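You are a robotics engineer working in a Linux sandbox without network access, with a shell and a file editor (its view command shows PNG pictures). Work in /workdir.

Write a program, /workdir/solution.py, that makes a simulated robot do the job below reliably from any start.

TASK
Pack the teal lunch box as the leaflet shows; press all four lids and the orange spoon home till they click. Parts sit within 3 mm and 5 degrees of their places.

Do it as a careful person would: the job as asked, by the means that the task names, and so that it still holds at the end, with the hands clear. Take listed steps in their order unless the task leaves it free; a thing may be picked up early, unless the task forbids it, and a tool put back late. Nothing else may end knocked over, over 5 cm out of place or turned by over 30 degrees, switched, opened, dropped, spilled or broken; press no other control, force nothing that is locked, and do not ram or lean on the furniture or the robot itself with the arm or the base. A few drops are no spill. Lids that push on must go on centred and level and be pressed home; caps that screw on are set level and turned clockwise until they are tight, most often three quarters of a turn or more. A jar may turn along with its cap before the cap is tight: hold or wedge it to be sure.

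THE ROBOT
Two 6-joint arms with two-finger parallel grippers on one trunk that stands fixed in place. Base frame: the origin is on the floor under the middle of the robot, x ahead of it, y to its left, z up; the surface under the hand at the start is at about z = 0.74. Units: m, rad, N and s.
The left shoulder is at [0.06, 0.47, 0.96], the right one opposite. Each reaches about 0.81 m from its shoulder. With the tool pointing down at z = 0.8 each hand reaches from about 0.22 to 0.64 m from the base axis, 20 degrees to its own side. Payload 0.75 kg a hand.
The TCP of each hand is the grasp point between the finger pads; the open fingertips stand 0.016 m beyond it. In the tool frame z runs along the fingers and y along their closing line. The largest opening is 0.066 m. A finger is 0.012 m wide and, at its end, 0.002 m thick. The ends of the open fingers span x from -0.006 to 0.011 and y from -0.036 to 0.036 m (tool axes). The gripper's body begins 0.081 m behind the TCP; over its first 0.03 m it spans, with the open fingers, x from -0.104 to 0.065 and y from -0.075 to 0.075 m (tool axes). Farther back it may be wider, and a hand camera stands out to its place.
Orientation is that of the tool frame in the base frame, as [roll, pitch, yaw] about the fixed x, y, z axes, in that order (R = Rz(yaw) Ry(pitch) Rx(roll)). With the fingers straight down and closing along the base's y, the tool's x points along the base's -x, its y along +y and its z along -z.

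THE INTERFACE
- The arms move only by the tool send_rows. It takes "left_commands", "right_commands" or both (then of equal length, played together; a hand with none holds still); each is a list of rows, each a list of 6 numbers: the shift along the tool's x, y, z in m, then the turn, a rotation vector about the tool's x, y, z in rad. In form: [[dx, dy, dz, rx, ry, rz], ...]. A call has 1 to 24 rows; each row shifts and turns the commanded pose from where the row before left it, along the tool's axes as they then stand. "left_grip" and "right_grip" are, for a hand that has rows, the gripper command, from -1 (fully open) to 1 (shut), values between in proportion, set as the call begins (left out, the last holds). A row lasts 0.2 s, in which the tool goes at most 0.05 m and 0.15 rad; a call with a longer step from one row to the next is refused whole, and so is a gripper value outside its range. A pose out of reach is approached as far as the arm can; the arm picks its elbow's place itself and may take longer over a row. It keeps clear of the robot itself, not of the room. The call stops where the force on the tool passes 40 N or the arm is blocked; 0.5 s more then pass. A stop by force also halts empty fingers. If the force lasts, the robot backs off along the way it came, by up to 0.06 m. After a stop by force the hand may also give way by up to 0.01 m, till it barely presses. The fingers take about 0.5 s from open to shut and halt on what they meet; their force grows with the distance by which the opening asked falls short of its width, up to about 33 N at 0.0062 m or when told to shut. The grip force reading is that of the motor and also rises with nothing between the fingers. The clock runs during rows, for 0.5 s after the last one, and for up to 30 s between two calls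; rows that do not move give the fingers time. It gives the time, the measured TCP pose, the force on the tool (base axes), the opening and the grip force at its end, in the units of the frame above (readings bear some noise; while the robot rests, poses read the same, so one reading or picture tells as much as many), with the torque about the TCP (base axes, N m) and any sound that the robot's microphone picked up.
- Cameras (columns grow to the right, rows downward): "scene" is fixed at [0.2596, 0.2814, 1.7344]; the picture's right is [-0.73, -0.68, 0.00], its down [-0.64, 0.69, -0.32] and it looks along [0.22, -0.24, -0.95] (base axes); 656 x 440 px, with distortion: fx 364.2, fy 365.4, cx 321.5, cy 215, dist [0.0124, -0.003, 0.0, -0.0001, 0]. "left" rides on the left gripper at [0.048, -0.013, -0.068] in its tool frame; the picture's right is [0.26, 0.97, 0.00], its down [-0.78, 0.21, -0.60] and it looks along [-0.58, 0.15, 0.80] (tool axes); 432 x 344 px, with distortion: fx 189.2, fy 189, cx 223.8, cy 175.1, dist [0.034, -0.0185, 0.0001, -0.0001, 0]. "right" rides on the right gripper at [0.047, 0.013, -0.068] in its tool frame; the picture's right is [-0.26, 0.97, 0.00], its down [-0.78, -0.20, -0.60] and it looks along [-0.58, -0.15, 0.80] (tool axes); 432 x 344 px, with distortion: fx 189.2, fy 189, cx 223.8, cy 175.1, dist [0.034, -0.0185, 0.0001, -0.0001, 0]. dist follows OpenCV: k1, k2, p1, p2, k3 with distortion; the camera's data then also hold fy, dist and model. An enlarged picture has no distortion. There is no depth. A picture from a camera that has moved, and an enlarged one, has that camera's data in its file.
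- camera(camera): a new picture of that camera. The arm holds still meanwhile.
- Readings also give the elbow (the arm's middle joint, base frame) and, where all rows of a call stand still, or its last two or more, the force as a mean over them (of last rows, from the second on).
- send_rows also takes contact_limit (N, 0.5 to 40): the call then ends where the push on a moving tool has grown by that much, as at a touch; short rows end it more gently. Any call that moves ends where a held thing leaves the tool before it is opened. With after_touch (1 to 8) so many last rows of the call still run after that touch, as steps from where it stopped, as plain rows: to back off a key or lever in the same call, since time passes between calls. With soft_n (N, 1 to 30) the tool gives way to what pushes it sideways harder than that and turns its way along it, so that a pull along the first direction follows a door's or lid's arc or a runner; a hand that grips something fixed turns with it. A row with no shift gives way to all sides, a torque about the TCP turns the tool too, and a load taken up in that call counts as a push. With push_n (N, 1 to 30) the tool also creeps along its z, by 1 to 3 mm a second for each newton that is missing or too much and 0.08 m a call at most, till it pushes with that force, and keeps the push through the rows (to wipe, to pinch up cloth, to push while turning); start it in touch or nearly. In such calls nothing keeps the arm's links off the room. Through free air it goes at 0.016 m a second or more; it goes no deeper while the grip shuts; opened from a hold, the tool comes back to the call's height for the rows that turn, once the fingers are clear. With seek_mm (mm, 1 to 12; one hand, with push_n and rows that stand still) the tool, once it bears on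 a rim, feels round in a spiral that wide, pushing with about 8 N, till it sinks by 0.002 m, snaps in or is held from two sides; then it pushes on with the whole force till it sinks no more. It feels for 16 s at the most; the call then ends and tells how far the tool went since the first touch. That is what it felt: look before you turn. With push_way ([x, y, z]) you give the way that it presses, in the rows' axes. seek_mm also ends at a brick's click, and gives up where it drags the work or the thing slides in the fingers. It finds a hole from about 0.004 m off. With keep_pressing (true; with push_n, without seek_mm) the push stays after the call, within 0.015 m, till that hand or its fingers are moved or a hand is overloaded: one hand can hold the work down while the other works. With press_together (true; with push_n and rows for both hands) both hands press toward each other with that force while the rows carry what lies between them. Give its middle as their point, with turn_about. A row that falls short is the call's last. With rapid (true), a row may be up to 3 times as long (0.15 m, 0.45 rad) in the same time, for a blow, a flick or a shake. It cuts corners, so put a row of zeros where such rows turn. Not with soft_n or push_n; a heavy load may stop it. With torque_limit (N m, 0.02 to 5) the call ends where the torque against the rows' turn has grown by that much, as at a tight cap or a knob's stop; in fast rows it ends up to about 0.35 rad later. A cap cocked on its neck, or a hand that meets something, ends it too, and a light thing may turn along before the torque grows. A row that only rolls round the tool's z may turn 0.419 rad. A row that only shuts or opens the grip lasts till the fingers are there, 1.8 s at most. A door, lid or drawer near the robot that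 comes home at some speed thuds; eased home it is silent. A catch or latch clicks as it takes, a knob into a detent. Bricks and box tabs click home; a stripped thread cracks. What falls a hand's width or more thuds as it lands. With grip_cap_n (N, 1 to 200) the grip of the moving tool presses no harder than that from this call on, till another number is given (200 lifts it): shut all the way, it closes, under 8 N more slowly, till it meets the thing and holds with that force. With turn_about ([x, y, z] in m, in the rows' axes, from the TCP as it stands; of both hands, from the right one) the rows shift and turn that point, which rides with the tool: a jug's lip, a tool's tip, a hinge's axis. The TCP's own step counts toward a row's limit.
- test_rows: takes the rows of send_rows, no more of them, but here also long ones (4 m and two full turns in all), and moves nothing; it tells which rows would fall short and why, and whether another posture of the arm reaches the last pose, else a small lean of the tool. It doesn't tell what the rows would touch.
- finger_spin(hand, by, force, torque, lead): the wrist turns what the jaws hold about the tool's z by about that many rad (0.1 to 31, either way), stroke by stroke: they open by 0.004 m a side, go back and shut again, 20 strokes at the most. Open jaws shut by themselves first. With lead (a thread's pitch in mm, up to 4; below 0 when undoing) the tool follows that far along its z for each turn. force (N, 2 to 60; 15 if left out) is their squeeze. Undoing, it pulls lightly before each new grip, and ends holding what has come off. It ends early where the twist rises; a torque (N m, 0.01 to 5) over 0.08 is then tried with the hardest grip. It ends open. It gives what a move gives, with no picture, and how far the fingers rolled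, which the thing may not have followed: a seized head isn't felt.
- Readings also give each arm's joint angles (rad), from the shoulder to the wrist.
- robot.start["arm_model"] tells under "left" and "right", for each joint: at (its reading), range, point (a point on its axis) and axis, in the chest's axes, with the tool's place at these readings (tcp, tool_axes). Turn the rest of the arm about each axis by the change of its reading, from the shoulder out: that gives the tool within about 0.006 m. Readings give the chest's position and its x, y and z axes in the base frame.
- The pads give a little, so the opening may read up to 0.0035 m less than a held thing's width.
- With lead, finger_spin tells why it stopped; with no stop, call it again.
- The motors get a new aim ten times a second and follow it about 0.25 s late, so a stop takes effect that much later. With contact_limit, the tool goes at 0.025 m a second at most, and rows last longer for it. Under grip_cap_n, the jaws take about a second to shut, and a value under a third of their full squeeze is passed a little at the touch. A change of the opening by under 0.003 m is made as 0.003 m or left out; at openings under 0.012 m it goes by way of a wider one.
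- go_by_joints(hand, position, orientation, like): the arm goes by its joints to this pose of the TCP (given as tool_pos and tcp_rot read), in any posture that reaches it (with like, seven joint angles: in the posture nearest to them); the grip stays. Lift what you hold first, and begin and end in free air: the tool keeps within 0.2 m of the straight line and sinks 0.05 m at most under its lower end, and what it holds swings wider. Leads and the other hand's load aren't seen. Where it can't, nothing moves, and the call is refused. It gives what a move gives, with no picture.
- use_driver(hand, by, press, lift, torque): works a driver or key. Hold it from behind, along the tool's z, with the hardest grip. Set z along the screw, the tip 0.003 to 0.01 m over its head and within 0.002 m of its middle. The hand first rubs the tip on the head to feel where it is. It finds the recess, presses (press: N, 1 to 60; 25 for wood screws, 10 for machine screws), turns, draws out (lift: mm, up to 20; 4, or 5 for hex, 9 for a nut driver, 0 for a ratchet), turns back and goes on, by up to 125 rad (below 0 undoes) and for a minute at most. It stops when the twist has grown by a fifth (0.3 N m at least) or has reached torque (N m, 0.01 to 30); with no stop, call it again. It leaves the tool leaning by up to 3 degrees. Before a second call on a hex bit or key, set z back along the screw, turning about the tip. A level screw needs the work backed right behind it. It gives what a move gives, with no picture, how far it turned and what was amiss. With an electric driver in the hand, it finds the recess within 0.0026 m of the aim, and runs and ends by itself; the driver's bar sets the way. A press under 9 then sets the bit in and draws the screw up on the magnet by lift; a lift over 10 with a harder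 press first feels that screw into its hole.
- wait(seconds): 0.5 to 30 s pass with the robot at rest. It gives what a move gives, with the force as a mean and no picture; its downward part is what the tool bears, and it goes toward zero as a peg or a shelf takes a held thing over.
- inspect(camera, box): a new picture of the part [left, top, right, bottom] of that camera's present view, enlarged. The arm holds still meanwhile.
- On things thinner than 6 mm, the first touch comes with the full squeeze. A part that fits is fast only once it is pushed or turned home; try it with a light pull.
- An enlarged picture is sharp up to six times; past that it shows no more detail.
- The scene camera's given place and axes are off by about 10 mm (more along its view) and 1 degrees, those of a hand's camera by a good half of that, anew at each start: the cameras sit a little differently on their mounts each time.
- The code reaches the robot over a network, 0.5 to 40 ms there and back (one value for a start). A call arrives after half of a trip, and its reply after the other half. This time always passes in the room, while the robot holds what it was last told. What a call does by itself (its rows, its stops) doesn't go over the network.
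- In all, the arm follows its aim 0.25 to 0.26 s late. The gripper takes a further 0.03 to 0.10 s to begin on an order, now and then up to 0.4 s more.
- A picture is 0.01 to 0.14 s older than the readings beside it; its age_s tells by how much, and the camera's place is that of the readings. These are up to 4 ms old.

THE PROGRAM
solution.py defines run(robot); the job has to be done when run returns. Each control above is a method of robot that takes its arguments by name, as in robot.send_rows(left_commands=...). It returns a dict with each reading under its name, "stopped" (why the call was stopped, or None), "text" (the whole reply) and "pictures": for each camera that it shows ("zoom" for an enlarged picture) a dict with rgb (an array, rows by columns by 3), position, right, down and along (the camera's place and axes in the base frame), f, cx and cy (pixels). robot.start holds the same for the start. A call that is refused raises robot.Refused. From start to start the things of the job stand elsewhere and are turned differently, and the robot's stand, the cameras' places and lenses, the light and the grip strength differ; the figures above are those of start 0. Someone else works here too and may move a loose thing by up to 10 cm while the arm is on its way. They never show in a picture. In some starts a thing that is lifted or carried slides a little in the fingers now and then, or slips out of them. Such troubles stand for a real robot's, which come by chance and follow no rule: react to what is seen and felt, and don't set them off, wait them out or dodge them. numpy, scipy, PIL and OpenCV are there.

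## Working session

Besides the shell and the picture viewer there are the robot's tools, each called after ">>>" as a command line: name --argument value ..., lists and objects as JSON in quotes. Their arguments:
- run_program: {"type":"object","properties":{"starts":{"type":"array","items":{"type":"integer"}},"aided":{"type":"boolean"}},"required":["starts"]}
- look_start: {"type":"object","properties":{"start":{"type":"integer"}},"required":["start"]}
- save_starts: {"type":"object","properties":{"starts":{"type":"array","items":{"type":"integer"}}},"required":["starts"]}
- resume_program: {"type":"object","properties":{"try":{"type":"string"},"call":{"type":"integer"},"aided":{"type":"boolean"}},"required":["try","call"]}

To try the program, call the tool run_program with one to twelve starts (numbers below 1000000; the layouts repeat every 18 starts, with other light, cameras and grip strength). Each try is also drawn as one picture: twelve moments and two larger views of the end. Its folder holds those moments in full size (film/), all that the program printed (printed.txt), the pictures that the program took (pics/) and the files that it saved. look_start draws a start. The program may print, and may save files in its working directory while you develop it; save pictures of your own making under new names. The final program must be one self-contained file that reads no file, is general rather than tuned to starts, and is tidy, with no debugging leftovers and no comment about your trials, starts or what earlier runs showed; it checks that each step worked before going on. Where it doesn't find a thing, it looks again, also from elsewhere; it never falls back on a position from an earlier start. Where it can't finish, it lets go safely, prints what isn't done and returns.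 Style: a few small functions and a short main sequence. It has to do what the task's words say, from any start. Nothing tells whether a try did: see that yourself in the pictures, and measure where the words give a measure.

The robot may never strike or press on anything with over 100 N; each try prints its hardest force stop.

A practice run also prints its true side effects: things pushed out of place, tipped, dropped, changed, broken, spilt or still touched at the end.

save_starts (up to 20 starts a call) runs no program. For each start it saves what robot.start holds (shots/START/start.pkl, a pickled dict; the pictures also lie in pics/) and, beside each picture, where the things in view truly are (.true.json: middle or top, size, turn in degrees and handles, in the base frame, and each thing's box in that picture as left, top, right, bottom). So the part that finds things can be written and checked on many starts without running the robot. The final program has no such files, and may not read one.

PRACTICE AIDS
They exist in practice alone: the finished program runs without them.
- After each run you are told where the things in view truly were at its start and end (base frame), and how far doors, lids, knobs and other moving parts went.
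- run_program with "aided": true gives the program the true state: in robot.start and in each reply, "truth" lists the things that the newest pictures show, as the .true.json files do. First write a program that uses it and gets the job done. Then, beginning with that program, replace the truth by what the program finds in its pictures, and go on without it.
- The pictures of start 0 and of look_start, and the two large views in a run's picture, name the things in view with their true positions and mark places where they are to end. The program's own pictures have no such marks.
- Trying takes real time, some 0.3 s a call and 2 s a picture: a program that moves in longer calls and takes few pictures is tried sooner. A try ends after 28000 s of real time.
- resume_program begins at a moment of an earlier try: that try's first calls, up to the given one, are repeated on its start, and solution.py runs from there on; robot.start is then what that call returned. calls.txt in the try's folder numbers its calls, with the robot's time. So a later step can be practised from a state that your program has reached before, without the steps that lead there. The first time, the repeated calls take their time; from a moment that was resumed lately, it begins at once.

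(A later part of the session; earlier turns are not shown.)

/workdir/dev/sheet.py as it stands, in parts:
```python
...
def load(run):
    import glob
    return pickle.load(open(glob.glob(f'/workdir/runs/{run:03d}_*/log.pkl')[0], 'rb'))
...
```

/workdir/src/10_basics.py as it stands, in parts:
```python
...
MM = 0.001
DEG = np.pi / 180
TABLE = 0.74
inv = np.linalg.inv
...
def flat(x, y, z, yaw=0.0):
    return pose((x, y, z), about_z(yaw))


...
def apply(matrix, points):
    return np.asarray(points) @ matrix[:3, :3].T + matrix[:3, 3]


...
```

```bash
cd /workdir; for s in 1 3 5 7 9 11; do echo == $s; grep -E "TROUBLE|SLID|Traceback|REVIEW|END" runs/020_start$s/log.txt | cut -c1-330; done
```

```text
== 1
[77 130 204] END long divider [3.05 0.   0.  ] done true [ 0.04 11.05 -2.  ] yaw 0 tilt [0] map-true [-3.09 -0.43  0.4 ]
[126 211 317] END short divider [ 1.11 -0.    0.  ] done true [  6.77 -31.53  -2.  ] yaw -90 tilt [0, 0] map-true [ 0.29 -1.26  0.4 ]
[172 283 418] END short divider [1.37 0.   0.  ] done true [ 38.35 -32.4   -2.  ] yaw -91 tilt [0, 0] map-true [-0.1   1.24  0.4 ]
[248 420 588] END foil burrito [2.4  1.47 0.5 ]  true [-52.52 -51.79  -7.  ] yaw -1 tilt [2, 2] map-true [ 0.7  -0.56  1.87]
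[248 420 588] TROUBLE foil burrito: the foil burrito does not sit right
[314 531 731] END foil burrito [0.58 0.   0.  ] done true [-53.45  -9.75  -7.  ] yaw -0 tilt [2, 2] map-true [ 0.17 -0.57  0.4 ]
[354 595 805] END blue ice pack [1. 0. 0.] done true [ 21.4  -33.59  -3.  ] yaw 89 tilt [0] map-true [1.01 0.19 0.9 ]
[395 664 908] END mandarin [1.65 0.   0.  ] done true [ 75.47 -32.82  -7.  ] yaw 81 tilt [0] map-true [1.35 0.6  0.9 ]
[400 668 917] REVIEW foibur 2.0 true [-53.44 -52.86  -7.  ] yaw -1 tilt [2, 2] map-true [ 1.98 -0.54  1.87]; foibur 1.7 true [-54.45  -9.82  -7.  ] yaw -0 tilt [2, 2] map-true [0.86 0.71 0.4 ]; bluicepac 0.9 true [ 21.4  -33.59  -3.  ] yaw 89 tilt [0] map-true [1.13 0.4  0.9 ]; man 1.2 true [ 75.47 -32.82  -7.  ] yaw 81 tilt [0]
== 3
[55 102 147] TROUBLE long divider: the right arm was stopped: stopped in row 5 (right hand): the held thing left the tool; the commanded pose is now the measured one
[117 221 311] END long divider [2.07 0.   0.  ] done true [-0.23 11.04 -2.  ] yaw 0 tilt [0] map-true [-1.44  0.61  0.4 ]
[167 310 423] END short divider [2.16 0.   0.  ] done true [  6.75 -32.55  -2.  ] yaw -90 tilt [0, 0] map-true [-0.81  2.2   0.4 ]
[212 382 510] END short divider [1.76 0.   0.  ] done true [ 38.81 -32.79  -2.  ] yaw -91 tilt [0, 0] map-true [0.05 1.79 0.4 ]
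[256 459 596] END foil burrito [0.97 0.   0.  ] done true [-53.   -55.44  -7.  ] yaw 1 tilt [2, 2] map-true [0.45 0.62 0.4 ]
[316 565 730] END foil burrito [0.67 0.   0.  ] done true [-52.99 -12.33  -7.  ] yaw 0 tilt [2, 2] map-true [-0.02  0.89  0.4 ]
[371 658 845] END blue ice pack [0.96 0.   0.  ] done true [ 20.78 -32.53  -3.  ] yaw -90 tilt [0] map-true [ 0.32 -0.29  0.9 ]
[423 740 959] END mandarin [1.05 0.   0.  ] done true [ 75.   -31.31  -7.  ] yaw 5 tilt [0] map-true [ 0.35 -0.15  0.9 ]
[428 746 969] REVIEW foibur 0.8 true [-52.   -55.51  -7.  ] yaw 1 tilt [2, 2] map-true [-0.67  1.75  0.4 ]; foibur 0.9 true [-52.99 -12.33  -7.  ] yaw 0 tilt [2, 2] map-true [-0.33  2.38  0.4 ]; bluicepac 1.2 true [ 20.78 -32.53  -3.  ] yaw -90 tilt [0] map-true [ 0.06 -0.37  0.9 ]; man 1.2 true [ 75.   -31.31  -7.  ] yaw 5 tilt
== 5
[87 148 226] END long divider [3. 0. 0.] done true [-0.17 10.   -2.  ] yaw 0 tilt [0] map-true [-2.82  0.76  0.4 ]
[119 203 305] TROUBLE short divider: the short divider did not go down on to its seat
[158 274 412] END short divider [0.51 0.   0.  ] done true [  6. -32.  -2.] yaw 89 tilt [2, 0] map-true [ 0.36 -0.22  0.4 ]
[204 346 507] END short divider [0.35 0.   0.  ] done true [ 38. -33.  -2.] yaw -91 tilt [0, 0] map-true [0.14 0.46 0.4 ]
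[289 510 707] END foil burrito [1.47 0.   0.  ] done true [-54. -53.  -7.] yaw 180 tilt [2, 2] map-true [ 0.06 -0.03  0.4 ]
[351 626 857] END foil burrito [1.49 0.   0.  ] done true [-54. -12.  -7.] yaw -1 tilt [2, 2] map-true [-0.21  0.11  0.4 ]
[387 679 932] END blue ice pack [0.95 0.   0.  ] done true [ 22. -33.  -3.] yaw -90 tilt [0] map-true [ 0.04 -0.45  0.9 ]
[440 765 1044] END mandarin [1.34 0.   0.  ] done true [ 75. -34.  -7.] yaw 75 tilt [0] map-true [1.17 0.59 0.9 ]
[445 771 1054] REVIEW foibur 1.1 true [-55. -56.  -7.] yaw 180 tilt [2, 2] map-true [1.43 0.67 0.4 ]; foibur 1.8 true [-54. -12.  -7.] yaw 0 tilt [2, 2] map-true [ 0.36 -0.52  0.4 ]; bluicepac 0.7 true [ 22. -33.  -3.] yaw -90 tilt [0] map-true [ 0.31 -0.13  0.9 ]; man 1.2 true [ 75. -34.  -7.] yaw 75 tilt [0] map-true [0.84 0.5
== 7
[76 124 178] END long divider [1.1 0.  0. ] done true [-0.04 11.05 -2.  ] yaw 0 tilt [0] map-true [-0.98 -0.12  0.4 ]
[133 221 306] END short divider [ 0.2 -0.   0. ] done true [  6.75 -32.55  -2.  ] yaw -90 tilt [0, 0] map-true [-0.87 -0.01  0.4 ]
[196 339 456] END short divider [1.43 0.   0.  ] done true [ 37.88 -31.72  -2.  ] yaw -89 tilt [0, 0] map-true [ 0.67 -2.04  0.4 ]
[265 467 597] END foil burrito [0.98 0.   0.  ] done true [-51.92 -54.36  -7.  ] yaw 0 tilt [2, 2] map-true [-0.6   0.76  0.4 ]
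[319 558 707] END foil burrito [1.87 0.   0.  ] done true [-52.77 -13.26  -7.  ] yaw 0 tilt [2, 2] map-true [-0.17  0.64  0.4 ]
[374 649 819] END blue ice pack [0.98 0.   0.  ] done true [ 22.29 -33.21  -3.  ] yaw -91 tilt [0] map-true [-1.04  0.13  0.9 ]
[475 850 1054] END mandarin [0.64 0.   0.  ] done true [ 75.48 -30.99  -7.  ] yaw 10 tilt [0] map-true [-0.52 -0.91  0.9 ]
[480 856 1063] TROUBLE The foil burrito lies a little beside its place.
[480 856 1063] REVIEW foibur 0.6 true [-51.92 -54.36  -7.  ] yaw 0 tilt [2, 2] map-true [-0.78 -0.21  0.4 ]; foibur 3.4 true [-52.71 -12.26  -7.  ] yaw 0 tilt [2, 2] map-true [ 0.11 -1.85  0.4 ]; bluicepac 1.7 true [ 22.29 -33.21  -3.  ] yaw -91 tilt [0] map-true [-0.95 -0.85  0.9 ]; man 0.9 true [ 75.48 -30.99  -7.  ] yaw 10 ti
== 9
[78 132 208] END long divider [2.52 0.   0.  ] done true [ 0.42 11.04 -2.  ] yaw -0 tilt [0] map-true [-2.91 -0.29  0.4 ]
[117 184 283] END short divider [0.79 0.   0.  ] done true [  5.67 -31.75  -2.  ] yaw -91 tilt [0, 0] map-true [-0.36 -1.05  0.4 ]
[158 246 379] END short divider [0.42 0.   0.  ] done true [ 37.78 -33.07  -2.  ] yaw -91 tilt [0, 0] map-true [0.58 0.53 0.4 ]
[219 364 534] END foil burrito [1.39 0.   0.  ] done true [-53.25 -53.86  -7.  ] yaw -179 tilt [2, 2] map-true [0.59 0.69 0.4 ]
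[257 429 609] END foil burrito [1.51 0.   0.  ] done true [-51.41 -12.71  -7.  ] yaw -0 tilt [2, 2] map-true [-0.49  1.18  0.4 ]
[298 494 688] END blue ice pack [0.58 0.   0.  ] done true [ 21.75 -32.91  -3.  ] yaw 90 tilt [0] map-true [-0.01  0.92  0.9 ]
[338 561 768] END mandarin [1.58 0.   0.  ] done true [ 75.78 -32.08  -7.  ] yaw 96 tilt [0] map-true [0.33 0.87 0.9 ]
[343 565 775] REVIEW foibur 1.4 true [-53.2  -54.86  -7.  ] yaw -179 tilt [2, 2] map-true [0.7  1.58 0.4 ]; foibur 1.9 true [-51.41 -12.71  -7.  ] yaw -0 tilt [2, 2] map-true [-0.02  2.33  0.4 ]; bluicepac 0.6 true [ 21.75 -32.91  -3.  ] yaw 90 tilt [0] map-true [0.2  0.97 0.9 ]; man 1.8 true [ 75.78 -32.08  -7.  ] yaw 96 tilt [
== 11
[78 129 209] END long divider [2.43 0.   0.  ] done true [-1.03 11.13 -2.  ] yaw 0 tilt [0] map-true [-1.39 -0.58  0.4 ]
[122 202 316] END short divider [1.67 0.   0.  ] done true [  5.18 -32.58  -2.  ] yaw -91 tilt [0, 0] map-true [0.04 1.53 0.4 ]
[163 264 402] END short divider [0.53 0.   0.  ] done true [ 37.32 -32.38  -2.  ] yaw -91 tilt [0, 0] map-true [0.91 0.34 0.4 ]
[222 369 538] END foil burrito [1.38 0.   0.  ] done true [-52.96 -54.59  -7.  ] yaw 0 tilt [2, 2] map-true [1.1 0.6 0.4]
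[276 453 633] END foil burrito [1.2 0.  0. ] done true [-55.28 -12.23  -7.  ] yaw 0 tilt [2, 2] map-true [1.08 0.76 0.4 ]
[313 507 697] END blue ice pack [0.6 0.  0. ] done true [ 22.2  -33.06  -3.  ] yaw 89 tilt [0] map-true [0.07 0.15 0.9 ]
[368 593 805] END mandarin [1.2 0.  0. ] done true [ 75.52 -31.7   -7.  ] yaw -31 tilt [0] map-true [0.23 0.27 0.9 ]
[373 598 812] REVIEW foibur 1.3 true [-52.05 -55.68  -7.  ] yaw 0 tilt [2, 2] map-true [0.03 1.94 0.4 ]; foibur 1.0 true [-54.28 -12.32  -7.  ] yaw 0 tilt [2, 2] map-true [2.05 1.46 0.4 ]; bluicepac 0.8 true [ 22.2  -33.06  -3.  ] yaw 89 tilt [0] map-true [0.36 0.13 0.9 ]; man 1.1 true [ 75.52 -31.7   -7.  ] yaw -31 tilt [0] map
```

```bash
cd /workdir; for s in 1 5 9; do echo == $s; awk '/deliver foil/{p=1} /fetch blue/{p=0} p' runs/020_start$s/log.txt | grep -E "in hand|END|deliver|lower|grip l|choose_seat" | sed 's/in hand.*in box/box/' | cut -c1-220; done
```

```text
== 1
[188 321 454] deliver foil burrito
[188 321 454] choose_seat foil burrito
[188 321 454]   choose_seat -> (0, np.float64(0.0)) cpu 0.0
[191 325 463]     box [-55.77 -41.11  87.09 -13.4    0.06   1.38] true [-54.63 -35.9   73.  ] yaw 1 tilt [2, 12] map-true [-1.17 -1.04  2.7 ]
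[191 325 463] choose_seat foil burrito
[191 325 463]   choose_seat -> (0, np.float64(0.0)) cpu 0.0
[195 332 475]     box [-52.87 -40.34  56.92 -12.95  -0.24  -0.04] true [-51.64 -35.69  43.  ] yaw -1 tilt [2, 11] map-true [-1.3  -0.62  2.56]
[200 344 491]     box [-52.14 -52.59  62.02 -10.15  -3.29  -0.63] true [-51.73 -48.73  48.  ] yaw -1 tilt [2, 9] map-true [-1.42 -0.69  2.81]
[206 351 501]   lower True [ 0.    0.41  1.38  0.69 -0.14 -0.2 ]
[208 351 503]     box [-52.38 -53.99   7.   -13.47   1.51  -1.4 ] true [-52.65 -49.79  -7.  ] yaw -1 tilt [2, 12] map-true [ 0.8  -0.01  2.6 ]
[214 366 524]     box [-51.89 -53.56  60.02 -10.36  -5.45   0.32] true [-52.65 -49.79  46.  ] yaw -0 tilt [2, 10] map-true [-0.95 -0.54  2.75]
[220 373 533]   lower True [ 2.22  0.96  1.14 -0.43 -0.22  0.37]
[222 373 535]     box [-53.31 -52.09   5.79 -13.51  -1.05  -0.47] true [-53.79 -47.87  -7.  ] yaw -1 tilt [2, 11] map-true [ 0.17 -0.01  1.39]
[234 406 569]     box [-50.56 -53.48  58.46 -10.52  -5.71  -0.25] true [-51.59 -50.72  47.  ] yaw -0 tilt [2, 9] map-true [-0.75  0.53  0.17]
[240 413 578]   lower True [ 0.68 -0.7   0.14 -0.93  0.07  0.  ]
[242 413 579]     box [-52.63 -53.31   7.3  -13.42   1.14  -0.22] true [-51.66 -49.72  -5.  ] yaw -1 tilt [2, 11] map-true [-0.61  0.59  0.91]
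[243 415 581]   grip l 39.0 -> 38.5 0.0
[246 420 585]   grip l 65.9 -> 65.9 0.1
[248 420 588] END foil burrito [2.4  1.47 0.5 ]  true [-52.52 -51.79  -7.  ] yaw -1 tilt [2, 2] map-true [ 0.7  -0.56  1.87]
[249 423 589]   grip l 68.9 -> 65.9 0.2
[251 426 591]   grip l 65.9 -> 65.9 0.1
[258 440 603]   grip l 47.0 -> 47.2 0.0
[260 442 604]   lower True [-0.98 -0.39 -0.69 -0.19  0.14  0.42]
[261 445 608]   grip l 0.0 -> 34.6 5.4
[262 447 612] deliver foil burrito
[262 447 612] choose_seat foil burrito
[262 447 612]   choose_seat -> (0, np.float64(9.0)) cpu 0.0
[265 451 619]     box [-59.51 -19.26  84.35   7.37   1.55  -0.3 ] true [-58.67 -21.14  73.  ] yaw -0 tilt [10, 2] map-true [-0.36 -0.43  0.3 ]
[265 451 619] choose_seat foil burrito
[265 451 619]   choose_seat -> (0, np.float64(9.6)) cpu 0.0
[269 458 630]     box [-55.57 -17.84  55.84   7.78  -2.14   0.42] true [-54.75 -19.87  45.  ] yaw 1 tilt [10, 2] map-true [-1.48 -0.41 -0.24]
[275 474 651]     box [-53.13  -9.44  61.81  10.03  -3.6    0.55] true [-52.24 -12.68  50.  ] yaw 1 tilt [12, 2] map-true [-1.99  0.1   0.6 ]
[280 481 658]   lower True [-0.69 -0.01  0.31 -0.24  0.02  0.12]
[282 481 660]     box [-52.37 -11.44  16.16   7.75   1.43   0.42] true [-51.11 -14.6    5.  ] yaw 1 tilt [11, 2] map-true [-0.81  0.73  0.09]
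[287 492 677]     box [-52.61 -11.03  60.39  10.42  -3.87  -0.89] true [-52.1  -14.67  49.  ] yaw -0 tilt [13, 2] map-true [-1.74  0.4   0.15]
[292 498 685]   lower True [ 0.06 -0.92 -0.66 -0.21 -0.12 -0.69]
[294 498 687]     box [-50.6  -10.99  15.04   7.9    1.14  -0.19] true [-50.18 -13.53   3.  ] yaw -0 tilt [11, 2] map-true [-0.07  0.07  0.97]
[301 517 712]     box [-52.31  -8.88  59.97   9.93  -3.45   0.42] true [-53.31 -11.75  49.  ] yaw -0 tilt [13, 2] map-true [-0.06 -0.24 -0.24]
[306 523 719]   lower True [ 0.8   0.26  0.88 -0.71  0.25  0.11]
[308 523 722]     box [-53.31 -10.4   16.91   7.7   -0.42  -0.17] true [-53.24 -12.74   5.  ] yaw -0 tilt [11, 2] map-true [-0.21 -0.07  0.85]
[309 526 725]   grip l 39.0 -> 38.5 0.0
[312 531 729]   grip l 65.9 -> 65.5 0.0
[314 531 731] END foil burrito [0.58 0.   0.  ] done true [-53.45  -9.75  -7.  ] yaw -0 tilt [2, 2] map-true [ 0.17 -0.57  0.4 ]
== 5
[223 393 545] deliver foil burrito
[223 393 545] choose_seat foil burrito
[223 393 545]   choose_seat -> (0, np.float64(0.0)) cpu 0.0
[226 397 552]     box [-50.44 -43.29  81.42 -13.19   0.74   1.65] true [-51. -40.  69.] yaw 1 tilt [2, 15] map-true [0.73 0.82 1.04]
[226 397 553] choose_seat foil burrito
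[226 397 553]   choose_seat -> (180, np.float64(0.0)) cpu 0.0
[236 430 589]     box [-54.21 -40.89  56.53   1.61  20.41 178.61] true [-55. -36.  45.] yaw 180 tilt [2, 12] map-true [ 1.12 -0.83  0.16]
[240 437 600]     box [-50.62 -54.06  61.06  -4.12  16.25 177.92] true [-53. -50.  49.] yaw 179 tilt [2, 10] map-true [ 1.59 -0.79  0.85]
[245 451 616]     box [-52.25 -53.83  61.61  -4.06  15.64 178.52] true [-55. -50.  49.] yaw 180 tilt [2, 10] map-true [ 1.96 -0.7   1.42]
[251 458 627]   lower True [-1.54 -1.26  0.35  0.73  0.03 -0.53]
[253 458 629]     box [-52.01 -55.3    4.82   1.31  20.56 178.22] true [-55. -51.  -7.] yaw 180 tilt [2, 11] map-true [ 3.28 -0.2   0.45]
[256 464 639]     box [-53.81 -53.62  61.73  -2.49  15.3  178.5 ] true [-56. -50.  49.] yaw 180 tilt [2, 9] map-true [ 1.71 -0.55  1.56]
[262 471 648]   lower True [ 0.5  -0.73 -0.85  0.88  0.08 -0.34]
[264 471 650]     box [-51.69 -52.95   5.71   2.37  20.79 178.02] true [-56. -49.  -6.] yaw 180 tilt [2, 11] map-true [4.81 0.19 0.32]
[269 484 667]     box [ -55.89  -54.42   62.26    4.38  -15.53 -179.03] true [-58. -50.  50.] yaw -179 tilt [2, 10] map-true [ 1.23 -1.33  1.07]
[275 496 685]     box [-51.19 -52.88  59.14  -5.05  15.84 178.49] true [-53. -49.  47.] yaw 180 tilt [2, 10] map-true [ 0.82 -0.71  0.93]
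[281 503 694]   lower True [-0.44 -1.34  0.49  0.43  0.3  -0.73]
[283 503 696]     box [-53.6  -54.78   6.75   0.1   21.13 178.05] true [-55. -51.  -5.] yaw 180 tilt [2, 12] map-true [1.45 0.43 0.35]
[284 505 698]   grip l 39.0 -> 39.2 0.2
[287 510 704]   grip l 65.9 -> 65.9 0.0
[289 510 707] END foil burrito [1.47 0.   0.  ] done true [-54. -53.  -7.] yaw 180 tilt [2, 2] map-true [ 0.06 -0.03  0.4 ]
[290 512 709]   grip l 65.9 -> 65.9 0.1
[299 532 725]   grip l 47.0 -> 47.2 0.1
[301 534 726]   lower True [-1.18 -0.93  0.59 -0.78 -0.49  1.06]
[302 537 729]   grip l 0.0 -> 34.9 2.9
[303 539 732] deliver foil burrito
[303 539 732] choose_seat foil burrito
[303 539 732]   choose_seat -> (0, np.float64(6.5)) cpu 0.0
[306 543 740]     box [-57.71 -19.89  88.8    7.54   0.74  -1.56] true [-58. -23.  77.] yaw -1 tilt [8, 2] map-true [0.49 0.74 0.75]
[306 543 741] choose_seat foil burrito
[306 543 741]   choose_seat -> (0, np.float64(6.4)) cpu 0.0
[312 556 757]     box [-52.92 -17.71  59.76   8.05   0.1    0.22] true [-53. -20.  48.] yaw 1 tilt [9, 2] map-true [ 0.12 -0.23  0.69]
[322 583 791]     box [-52.52 -10.28  60.14  10.55  -3.5    0.37] true [-54. -14.  48.] yaw 0 tilt [11, 2] map-true [0.4  0.42 0.9 ]
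[327 590 801]   lower True [-1.12  0.52 -0.22 -0.55 -0.38  0.07]
[329 590 803]     box [-54.85 -11.95  11.54   8.17  -0.38  -0.66] true [-54. -15.   0.] yaw 0 tilt [9, 2] map-true [-0.98  0.49  0.46]
[333 599 817]     box [-50.03 -10.63  60.18   9.9   -3.59   1.72] true [-51. -14.  48.] yaw 1 tilt [11, 2] map-true [-0.1   0.26  0.98]
[338 612 836]     box [-52.25 -10.13  61.04  10.56  -2.6   -0.39] true [-53. -14.  49.] yaw -1 tilt [11, 2] map-true [-0.07  0.58  0.82]
[343 618 845]   lower True [-0.88 -0.31  0.13  0.8  -0.25 -0.5 ]
[345 618 847]     box [-54.17 -10.47  11.3    8.2    0.41  -1.15] true [-54. -14.   1.] yaw -1 tilt [9, 1] map-true [-0.07  0.96 -0.79]
[346 621 850]   grip l 39.0 -> 38.5 0.1
[349 626 854]   grip l 65.9 -> 65.9 0.1
[351 626 857] END foil burrito [1.49 0.   0.  ] done true [-54. -12.  -7.] yaw -1 tilt [2, 2] map-true [-0.21  0.11  0.4 ]
== 9
[175 286 417] deliver foil burrito
[175 286 417] choose_seat foil burrito
[175 286 417]   choose_seat -> (0, np.float64(0.0)) cpu 0.0
[178 290 425]     box [-52.12 -43.13  83.36 -14.97  -1.71  -0.25] true [-52.04 -38.78  71.  ] yaw -1 tilt [2, 16] map-true [-0.6   0.29  0.84]
[178 290 425] choose_seat foil burrito
[178 290 425]   choose_seat -> (180, np.float64(0.0)) cpu 0.0
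[187 321 469]     box [-55.15 -41.75  56.66   0.9   20.17 178.49] true [-55.14 -36.94  45.  ] yaw 180 tilt [2, 12] map-true [ 0.19 -0.8   0.3 ]
[191 328 480]     box [-52.27 -52.38  61.29  -5.76  16.96 178.47] true [-53.52 -48.87  50.  ] yaw 180 tilt [2, 11] map-true [ 0.11 -0.12  0.03]
[197 335 490]   lower True [ 1.02  0.05 -0.45 -0.23  0.58 -0.11]
[199 335 493]     box [-53.18 -52.98   7.27  -0.22  21.71 178.43] true [-53.52 -48.87  -5.  ] yaw 180 tilt [2, 13] map-true [0.3  0.21 0.84]
[205 349 515]     box [ -51.67  -52.5    58.82    4.92  -16.4  -178.95] true [-52.52 -48.82  48.  ] yaw -179 tilt [2, 11] map-true [-0.14 -0.42 -0.4 ]
[211 356 522]   lower True [-0.81  0.23 -0.05  0.63 -0.    0.65]
[213 356 525]     box [ -53.37  -54.84    7.06   -0.81  -21.01 -178.25] true [-53.41 -50.87  -5.  ] yaw -179 tilt [2, 12] map-true [0.18 0.21 0.66]
[214 359 528]   grip l 39.0 -> 38.5 0.1
[217 364 531]   grip l 65.9 -> 66.1 0.0
[219 364 534] END foil burrito [1.39 0.   0.  ] done true [-53.25 -53.86  -7.  ] yaw -179 tilt [2, 2] map-true [0.59 0.69 0.4 ]
[220 367 535]   grip l 65.9 -> 66.1 0.1
[228 385 549]   grip l 47.0 -> 46.9 0.1
[230 386 550]   lower True [ 0.93 -0.55  0.89 -0.45  0.1   0.56]
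[231 390 554]   grip l 0.0 -> 34.3 6.1
[232 392 557] deliver foil burrito
[232 392 557] choose_seat foil burrito
[232 392 557]   choose_seat -> (0, np.float64(10.3)) cpu 0.0
[235 396 564]     box [-57.97 -21.3   85.72   8.22   1.81  -1.01] true [-57.82 -24.06  74.  ] yaw -1 tilt [7, 2] map-true [0.4  0.18 0.63]
[235 396 565] choose_seat foil burrito
[235 396 565]   choose_seat -> (0, np.float64(10.6)) cpu 0.0
[239 403 574]     box [-52.11 -15.99  57.25   7.82  -0.49   0.2 ] true [-53.04 -19.8   45.  ] yaw -0 tilt [7, 2] map-true [0.78 1.37 1.18]
[244 414 589]     box [-52.92 -10.56  60.     9.79  -3.96   0.46] true [-53.3  -14.81  49.  ] yaw -0 tilt [9, 2] map-true [-0.85  1.18 -0.2 ]
[249 421 596]   lower True [ 0.43 -1.12  0.89 -0.97  0.36  0.16]
[251 421 599]     box [-51.7  -10.59  18.05   7.79   0.03   0.41] true [-52.35 -13.76   6.  ] yaw -0 tilt [7, 2] map-true [0.67 0.73 0.98]
[252 424 603]   grip l 39.0 -> 38.1 0.1
[255 429 606]   grip l 65.9 -> 66.1 0.1
[257 429 609] END foil burrito [1.51 0.   0.  ] done true [-51.41 -12.71  -7.  ] yaw -0 tilt [2, 2] map-true [-0.49  1.18  0.4 ]
```

```bash
cd /workdir; cat show; cat dev/w.py; ls runs/020_start5/v0[23]*.jpg | tr '\n' ' '
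```

```text
#!/bin/bash
# show RUN cols names... : overlays side by side into pics/a.png
cd /workdir; rm -f pics/a.png; python3 - "$@" <<'PY'
import sys,cv2,numpy as np,glob
run,cols,names=sys.argv[1],int(sys.argv[2]),sys.argv[3:]
ims=[]
for n in names:
    r=run
    if ':' in n: r,n=n.split(':')
    f=f'runs/{r}/v{int(n[:-1]):04d}{n[-1]}.jpg'; im=cv2.resize(cv2.imread(f),(864,688))
    w=min(864,1728//cols); im=cv2.resize(im,(w,w*688//864),interpolation=cv2.INTER_AREA); cv2.putText(im,r+' '+n,(4,16),0,.5,(255,255,255),1); ims.append(im)
while len(ims)%cols: ims.append(ims[0]*0)
cv2.imwrite('pics/a.png',np.vstack([np.hstack(ims[i:i+cols]) for i in range(0,len(ims),cols)]))
PY
# offline helpers on top of the real sources
import sys, glob, pickle, time, json, os
sys.path.insert(0, '/workdir/dev')
from sheet import load, pic, mosaic, sheet
for f in sorted(glob.glob('/workdir/src/*.py')): exec(compile(open(f).read(), f, 'exec'))
exec(open('/workdir/dev/rec.py').read().replace("open('log.txt', 'w')", "sys.stdout").replace('def run(', 'def run_('))
def given(p): return pose(p['position'], Rotation.from_matrix(np.array([p['right'], p['down'], p['along']]).T).as_matrix())
draw = overlay
def ms(M): return ' '.join(f'{short(b.name)}:{m.share:.2f}/{m.count}' for b, m in M.items() if m.count)
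def eul(m): return f'{apply(m, TIP) / MM} {Rotation.from_matrix(m[:3, :3] @ about_y(np.pi)).as_euler("yxz") / DEG}'
def true_bench(s):
    """a bench with the map filled from the truth of a saved start"""
    class F: start = pickle.load(open(f'/workdir/shots/{s}/start.pkl', 'rb'))
    tr = json.load(open(glob.glob(f'/workdir/shots/{s}/pics/*scene.true.json')[0])); tr = tr if isinstance(tr, list) else tr.get('things', tr)
    b = Bench(F); jobs = list_jobs(b); tr = list(tr)
    for t in b.kit[:]:
        x = next(x for x in tr if x['name'] == t.name); tr.remove(x)
        t.local = flat(*x['centre'][:2], TABLE + .004 * (t is not b.box), x['yaw'] * DEG); t.found = True
    tray = b.add('tray', tray_shape(268, 'dark'), 180); tray.local = jobs[0].thing.local @ at(0, -83, -4)
    board = b.add('board', tray_shape(228, 'wood'), 180)
    pots = np.mean([j.thing.pose[:3, 3] for j in jobs[3:6]], 0); P = sorted((j.thing.pose[:2, 3] for j in jobs[3:6]), key=lambda p: p[1]); y = np.arctan2(*(P[2] - P[0])[::-1]) + np.pi
    board.local = flat(*pots[:2], TABLE, y) @ at(0, -133)
    for t, w, i in ((tray, 268, -1), (board, 228, 1)):
        t.found = True; u = b.add('surroundings', surroundings_shape(w, i)); u.parent, u.found = t, True
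    b.trays = [board, tray]
    return b, jobs
class Replay:
    """the looks of a run, with the map as it stood before each"""
    def __init__(s, run):
        s.L = pickle.load(open(f'/workdir/runs/{run}/log.pkl', 'rb')); s.S = pickle.load(open(f'/workdir/runs/{run}/states.pkl', 'rb'))
    def at(s, n, which=0):
        global TAP
        e = [x for x in s.S if x[0] == n][which]; st = e[-1]
        class F: start = s.L[0][2]
        b = Bench(F); jobs = list_jobs(b)
        for nm in st['names'][len(b.kit):]:
            if nm == 'surroundings': b.add(nm, surroundings_shape(*((228, 1) if b.kit[-1].name == 'board' else (268, -1))))
            else: b.add(nm, tray_shape(*((228, 'wood') if nm == 'board' else (268, 'dark'))), 180)
        fr = b.kit + [f for h in (*b.hands, b.overhead) for f in (h.tool, h.camera)]; b.overhead.doubt = st.get('over', 1); b.trays = [t for t in b.kit if t.name in ('board', 'tray')]
        for h, d in zip(b.hands, st['hands']):
            h.__dict__.update(d); h.load = b.kit[d['load']] if d['load'] is not None else None; h.read = h.forward(h.q); h.forearm.local = d.get('arm', h.forearm.local)
            for f, w in zip(h.fingers, (1, -1)): f.local = pose((0, w * h.width / 2, 0))
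        for f, (l, p, fo) in zip(fr, st['frames']): f.local, f.parent, f.found = l, fr[p] if p is not None else None, fo
        P = {}
        for side in e[2]:
            h = getattr(b, side.replace('scene', 'overhead')); r = [x[2] for x in s.L[:n] if x[0] == 'inspect' and x[1]['camera'] == side][-1]; P[h] = Picture(r['pictures']['zoom'], h.camera)
        class T: truth = ([x[2]['truth'] for x in s.L[:n] if x[2].get('truth')] or [[]])[-1]; log = []; time = 0
        TAP = T
        focus = b.kit[e[3]] if len(e) > 5 and e[3] is not None else None
        return b, jobs, P, focus, {b.kit[k]: v for k, v in e[-2].items()}
def views(b, P, k=2): return [overlay(p, b.things() + h.fingers, b.scene(), k) for h, p in P.items()]
def save(ims, cols=2):
    w = min(864, 1728 // cols); ims = [cv2.resize(i, (w, w * 688 // 864), interpolation=cv2.INTER_AREA) for i in ims]
    while len(ims) % cols: ims.append(ims[0] * 0)
    cv2.imwrite('/workdir/pics/a.png', np.vstack([np.hstack(ims[i:i + cols]) for i in range(0, len(ims), cols)])[..., ::-1])
def track(run, lo, hi, side, spot=TIP, frame=None):
    """the read pose after each call, against the first, in the box's axes"""
    R = Replay(run); n = max(x[0] for x in R.S if x[0] <= lo); b = R.at(n, -1)[0]; h = getattr(b, side); A = b.box.pose[:3, :3]; first = None
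    if h.load is not None and spot is TIP: spot = apply(h.load.local, h.load.middle)
    for i in range(lo - 1, hi):
        nm, kw, r, _ = R.L[i]
        if side + '_tool_pos' not in r: continue
        Arm.note(h, r); m = h.read @ pose(spot)
        if first is None: first = m; q0 = h.q
        o = offset(first, m); print(i + 1, nm[:4], len(kw.get(side + '_commands', [])), o[:3] @ A / MM, o[3:] @ A / DEG, 'dq', np.round((h.q - q0) * 1000).astype(int), 'F', np.array(r[side + '_force']) @ A, round(r[side + '_grip_width'] / MM, 1), r.get('heard') or '')
def follow(run, lo, hi, side, name, near=None):
    """the true pose of a thing in the box after each call, beside the read fingertips"""
    L = pickle.load(open(f'/workdir/runs/{run}/log.pkl', 'rb')); first = None; box = None
    for i in range(hi):
        nm, kw, r, _ = L[i]; T = r.get('truth') or []
        box = next((x for x in T if x['name'] == 'teal lunch box'), box)
        if i < lo - 1 or nm != 'send_rows': continue
        B = flat(*box['centre'][:2], TABLE, box['yaw'] * DEG); A = B[:3, :3]
        tip = apply(pose(r[side + '_tool_pos'], Rotation.from_euler('xyz', r[side + '_tcp_rot']).as_matrix()), TIP)
        if first is None: first = tip
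        c = sorted((x for x in T if x['name'] == name), key=lambda x: norm(tip[:2] - x['centre'][:2]))[:1]
        print(i + 1, len(kw.get(side + '_commands', [])), 'tip', (tip - first) @ A / MM, 'w %.1f' % (r[side + '_grip_width'] / MM), 'F', np.array(r[side + '_force']) @ A, *[f"thing {apply(inv(B), x['centre']) / MM} {x['yaw'] - box['yaw']:.0f} t{x.get('tilt')}" for x in c], 'box', box['centre'][:2])
def joints(run, lo, hi, side):
    """commanded and read joints, call by call"""
    R = Replay(run); e = max((x for x in R.S if x[0] <= lo), key=lambda x: x[0]); n = e[0]; b = R.at(n, -1)[0]; h = getattr(b, side); cmd = h.command; q0 = h.q; print('lead', (h.lead * 1000).round().astype(int).tolist(), 'q', q0)
    for i in range(n, hi):
        nm, kw, r, _ = R.L[i]
        if side + '_commands' not in kw: continue
        for row in kw[side + '_commands']: cmd = cmd @ pose(row[:3], turn(row[3:]))
        Arm.note(h, r)
        if i >= lo - 1: print(i + 1, len(kw[side + '_commands']), 'aim', np.round((h.solve(cmd) - q0) * 1000).astype(int), 'q', np.round((h.q - q0) * 1000).astype(int), 'aim-q', np.round((h.solve(cmd) - h.q) * 1000).astype(int), apply(h.read, TIP) / MM)
runs/020_start5/v0204l.jpg runs/020_start5/v0204r.jpg runs/020_start5/v0206r.jpg runs/020_start5/v0209l.jpg runs/020_start5/v0215l.jpg runs/020_start5/v0226l.jpg runs/020_start5/v0226r.jpg runs/020_start5/v0236l.jpg runs/020_start5/v0236r.jpg runs/020_start5/v0240l.jpg runs/020_start5/v0240r.jpg runs/020_start5/v0245l.jpg runs/020_start5/v0245r.jpg runs/020_start5/v0253l.jpg runs/020_start5/v0253r.jpg runs/020_start5/v0256l.jpg runs/020_start5/v0256r.jpg runs/020_start5/v0264l.jpg runs/020_start5/v0264r.jpg runs/020_start5/v0269l.jpg runs/020_start5/v0269r.jpg runs/020_start5/v0275l.jpg runs/020_start5/v0275r.jpg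 runs/020_start5/v0283l.jpg runs/020_start5/v0283r.jpg runs/020_start5/v0289l.jpg runs/020_start5/v0289r.jpg runs/020_start5/v0293l.jpg runs/020_start5/v0298l.jpg runs/020_start5/v0306l.jpg runs/020_start5/v0306r.jpg runs/020_start5/v0312l.jpg runs/020_start5/v0312r.jpg runs/020_start5/v0322l.jpg runs/020_start5/v0322r.jpg runs/020_start5/v0329l.jpg runs/020_start5/v0329r.jpg runs/020_start5/v0333l.jpg runs/020_start5/v0333r.jpg runs/020_start5/v0338l.jpg runs/020_start5/v0338r.jpg runs/020_start5/v0345l.jpg runs/020_start5/v0345r.jpg runs/020_start5/v0351l.jpg runs/020_start5/v0351r.jpg runs/020_start5/v0354l.jpg runs/020_start5/v0357l.jpg runs/020_start5/v0365l.jpg runs/020_start5/v0365r.jpg runs/020_start5/v0370l.jpg runs/020_start5/v0370r.jpg runs/020_start5/v0374l.jpg runs/020_start5/v0374r.jpg runs/020_start5/v0381l.jpg runs/020_start5/v0381r.jpg runs/020_start5/v0387l.jpg runs/020_start5/v0387r.jpg runs/020_start5/v0390l.jpg runs/020_start5/v0397l.jpg 
```

```bash
cd /workdir; ./show 020_start5 2 264l 264r 351l 351r
```

```text
(no output)
```

View /workdir/pics/a.png

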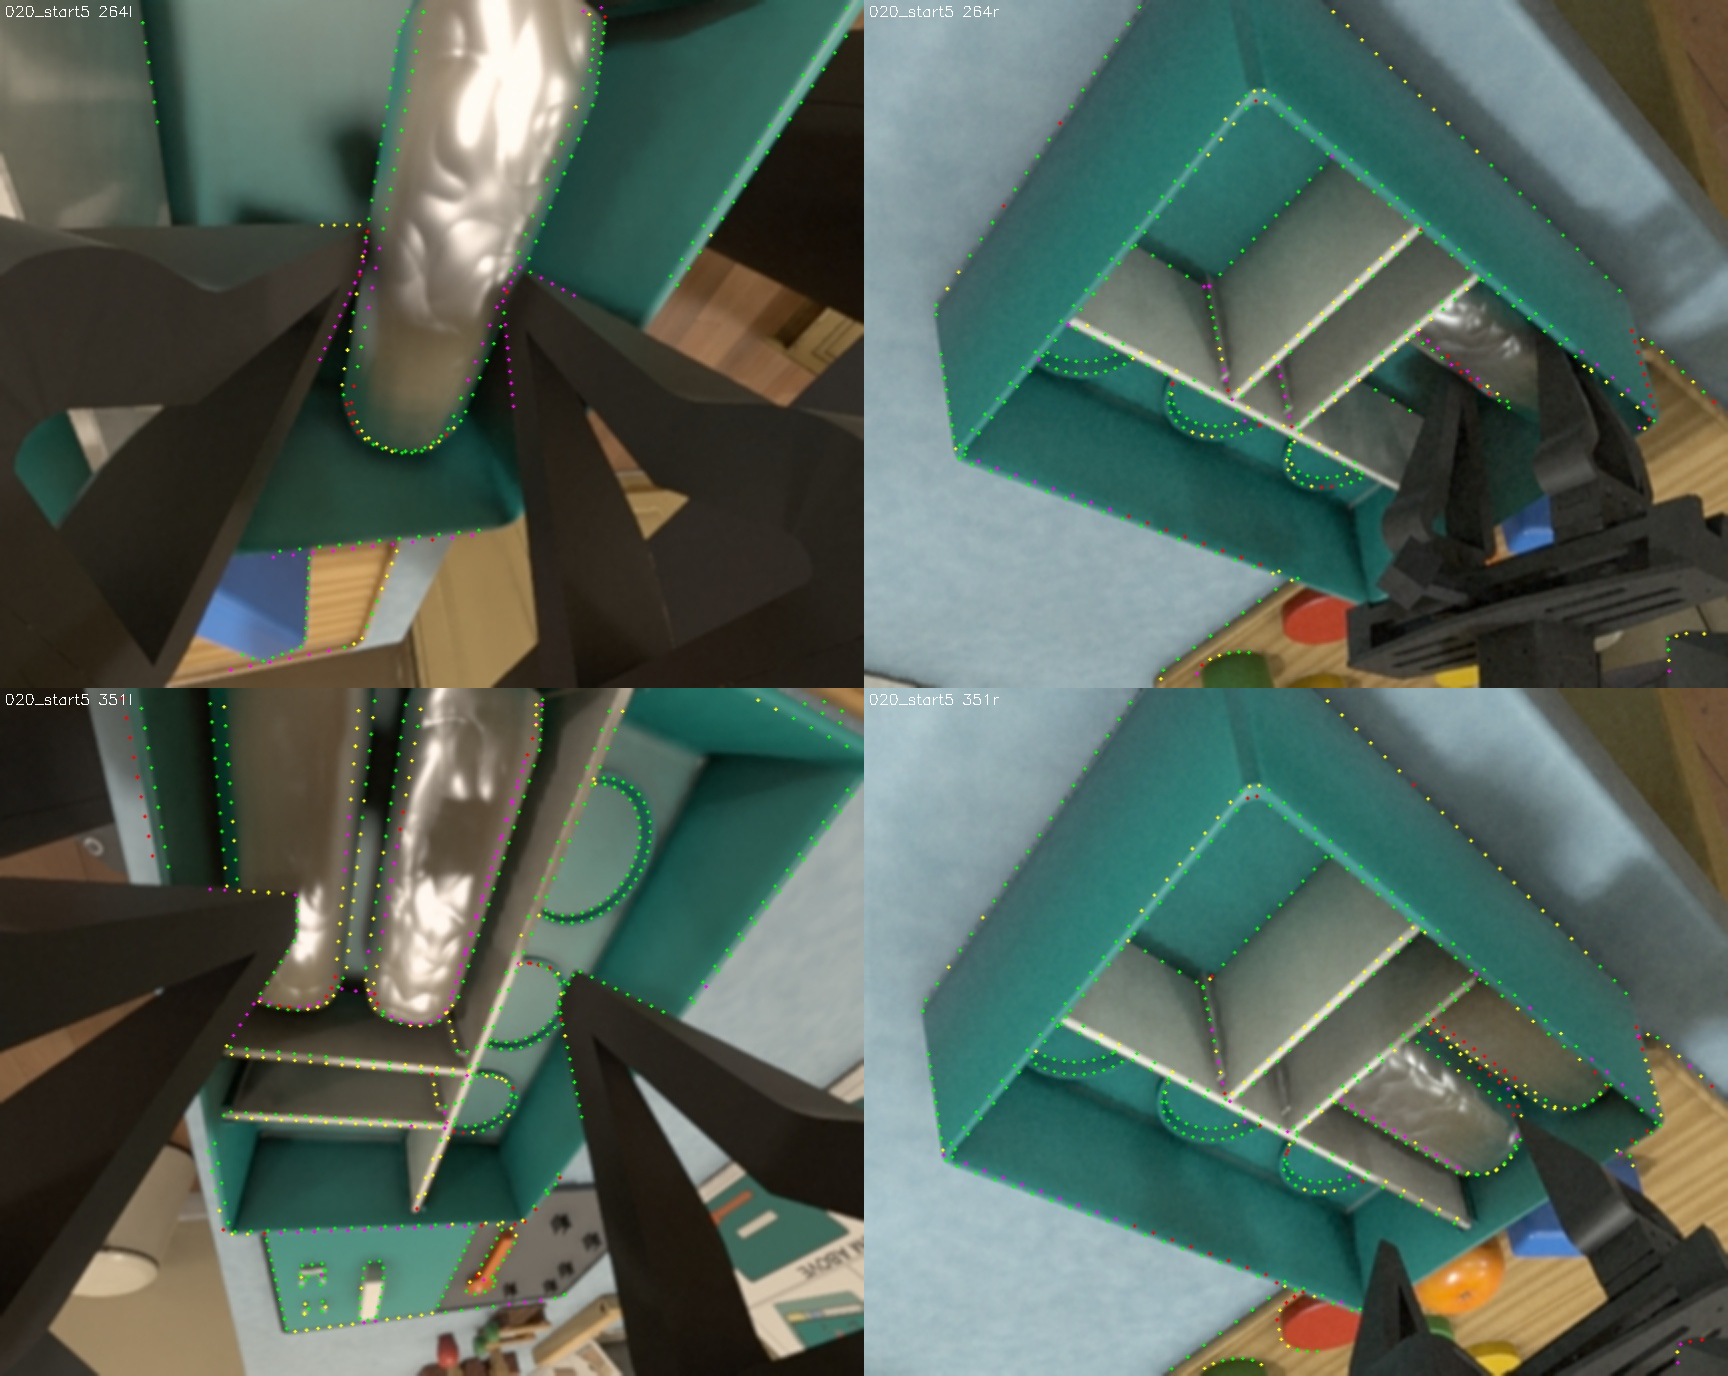

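```bash
cd /workdir; cat > /tmp/f.py <<'EOF'
from w import *
for s in (1,3,5,7,9,11):
    L = pickle.load(open(f'/workdir/runs/020_start{s}/log.pkl', 'rb')); box=None; last=None; print('==',s)
    for i,(nm,kw,r,tag) in enumerate(L):
        T = r.get('truth') or []
        box = next((x for x in T if x['name'] == 'teal lunch box'), box)
        if box is None: continue
        B = flat(*box['centre'][:2], TABLE, box['yaw'] * DEG)
        c=[(apply(inv(B), x['centre'])/MM, x.get('tilt'), tuple(x['centre'])) for x in T if x['name']=='foil burrito']
        c=[x for x in c if abs(x[0][0]+53)<10 and abs(x[0][1]+54)<10 and x[0][2]<30]
        if c and (c[0][1:],box['centre'],box['yaw'])!=last:
            last=(c[0][1:],box['centre'],box['yaw']); print(i+1, nm[:4], tag, len(kw.get('left_commands',[])), kw.get('left_grip',''), c[0][0], c[0][1], 'w %.1f'%(r.get('left_grip_width',0)/MM), box['centre'][:2], box['yaw'])
EOF
PYTHONPATH=dev python3 /tmp/f.py
```

```text
Traceback (most recent call last):
  File "/tmp/f.py", line 1, in <module>
    from w import *
  File "/workdir/dev/w.py", line 4, in <module>
    from sheet import load, pic, mosaic, sheet
  File "/workdir/dev/sheet.py", line 1, in <module>
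    import pickle, numpy as np, cv2
ModuleNotFoundError: No module named 'cv2'
```

```bash
cd /workdir; cat p; ./p < /tmp/f.py
```

```text
#!/bin/bash
# runs python from stdin with dev/v.py loaded; removes the old picture first
cd /workdir; rm -f pics/a.png; { echo "import sys; sys.path.insert(0,'/workdir/dev')"; cat; } > /tmp/a$$.py; OMP_NUM_THREADS=1 python3 /tmp/a$$.py; rm /tmp/a$$.py
== 1
206 send foil burrito 2  [-52.65 -49.79  22.  ] 12 w 34.6 [0.363, -0.004] -94.0
219 send foil burrito 2  [-53.79 -47.87  25.  ] 11 w 34.6 [0.363, -0.004] -94.0
220 send foil burrito 1  [-53.79 -47.87  22.  ] 11 w 34.6 [0.363, -0.004] -94.0
239 send foil burrito 2  [-53.72 -48.87  28.  ] 11 w 34.6 [0.363, -0.004] -94.0
240 send foil burrito 1  [-51.66 -49.72  24.  ] 11 w 34.6 [0.363, -0.004] -94.0
243 send foil burrito 3 -0.17455621301775145 [-52.59 -50.79  22.  ] 6 w 38.5 [0.363, -0.004] -94.0
244 send foil burrito 7  [-52.52 -51.79  22.  ] 2 w 38.5 [0.363, -0.004] -94.0
283 send foil burrito 11  [-52.45 -52.79  22.  ] 2 w 34.6 [0.363, -0.004] -94.0
349 send blue ice pack 3 0.2890173410404625 [-53.44 -52.86  22.  ] 2 w 23.0 [0.363, -0.005] -94.0
== 3
247 send foil burrito 2  [-51.65 -50.52  28.  ] 13 w 34.2 [0.421, 0.108] -86.0
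248 send foil burrito 1  [-52.72 -51.45  24.  ] 13 w 34.2 [0.421, 0.108] -86.0
251 send foil burrito 3 -0.17455621301775145 [-52.65 -50.45  23.  ] 13 w 39.2 [0.419, 0.108] -86.0
252 send foil burrito 7  [-52.93 -54.44  22.  ] 2 w 39.2 [0.419, 0.108] -86.0
253 send foil burrito 8  [-53.   -55.44  22.  ] 2 w 39.2 [0.419, 0.108] -86.0
366 send blue ice pack 3 0.2890173410404625 [-52.   -55.51  22.  ] 2 w 23.0 [0.419, 0.108] -86.0
== 5
251 send foil burrito 2  [-55. -51.  22.] 11 w 35.3 [0.388, 0.012] -90.0
262 send foil burrito 2  [-56. -49.  23.] 11 w 35.3 [0.388, 0.012] -90.0
280 send foil burrito 2  [-55. -51.  28.] 12 w 34.9 [0.388, 0.012] -90.0
281 send foil burrito 1  [-55. -51.  24.] 12 w 34.9 [0.388, 0.012] -90.0
284 send foil burrito 3 -0.17455621301775145 [-54. -51.  22.] 8 w 39.2 [0.387, 0.012] -90.0
285 send foil burrito 7  [-54. -53.  22.] 2 w 38.9 [0.387, 0.012] -90.0
327 send foil burrito 2  [-54. -54.  22.] 2 w 34.9 [0.387, 0.012] -90.0
330 send foil burrito 15  [-54. -53.  22.] 2 w 34.6 [0.387, 0.012] -90.0
343 send foil burrito 2  [-54. -53.  22.] 1 w 34.6 [0.387, 0.012] -90.0
346 send foil burrito 3 -0.17455621301775145 [-54. -56.  22.] 2 w 38.5 [0.389, 0.012] -90.0
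382 send blue ice pack 3 0.2890173410404625 [-55. -56.  22.] 2 w 23.0 [0.389, 0.011] -90.0
== 7
256 send foil burrito 2  [-52.78 -50.19  25.  ] 12 w 34.4 [0.395, 0.031] 2.0
257 send foil burrito 1  [-52.82 -51.19  22.  ] 12 w 34.4 [0.395, 0.031] 2.0
260 send foil burrito 3 -0.17455621301775145 [-51.71 -50.36  22.  ] 10 w 38.4 [0.394, 0.029] 3.0
261 send foil burrito 7  [-51.92 -54.36  22.  ] 1 w 38.4 [0.394, 0.03] 3.0
262 send foil burrito 8  [-51.92 -54.36  22.  ] 2 w 38.4 [0.394, 0.03] 3.0
314 send foil burrito 3 -0.17455621301775145 [-51.97 -55.36  22.  ] 2 w 38.4 [0.394, 0.03] 3.0
369 send blue ice pack 3 0.29190751445086704 [-51.92 -54.36  22.  ] 2 w 23.0 [0.394, 0.029] 3.0
== 9
197 send foil burrito 1  [-53.52 -48.87  24.  ] 13 w 34.3 [0.374, -0.007] -93.0
210 send foil burrito 2  [-53.46 -49.87  29.  ] 12 w 34.3 [0.374, -0.007] -93.0
211 send foil burrito 1  [-53.41 -50.87  24.  ] 12 w 34.3 [0.374, -0.007] -93.0
214 send foil burrito 3 -0.17455621301775145 [-53.36 -51.86  22.  ] 8 w 38.5 [0.374, -0.007] -93.0
215 send foil burrito 7  [-53.25 -53.86  22.  ] 2 w 38.5 [0.374, -0.007] -93.0
252 send foil burrito 3 -0.17455621301775145 [-53.2  -54.86  22.  ] 2 w 38.1 [0.374, -0.007] -93.0
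== 11
197 send foil burrito 2  [-52.79 -52.6   28.  ] 14 w 35.0 [0.361, -0.005] -85.0
199 insp foil burrito 0  [-52.79 -52.6   27.  ] 14 w 0.0 [0.361, -0.005] -85.0
214 send foil burrito 2  [-52.61 -50.61  29.  ] 14 w 35.0 [0.361, -0.005] -85.0
217 send foil burrito 3 -0.17455621301775165 [-52.96 -54.59  22.  ] 3 w 39.0 [0.361, -0.005] -85.0
218 send foil burrito 7  [-52.96 -54.59  22.  ] 2 w 39.0 [0.361, -0.005] -85.0
271 send foil burrito 3 -0.17455621301775145 [-53.05 -55.59  22.  ] 2 w 38.4 [0.361, -0.005] -85.0
308 send blue ice pack 3 0.28612716763005785 [-52.05 -55.68  22.  ] 2 w 24.0 [0.361, -0.005] -85.0
```

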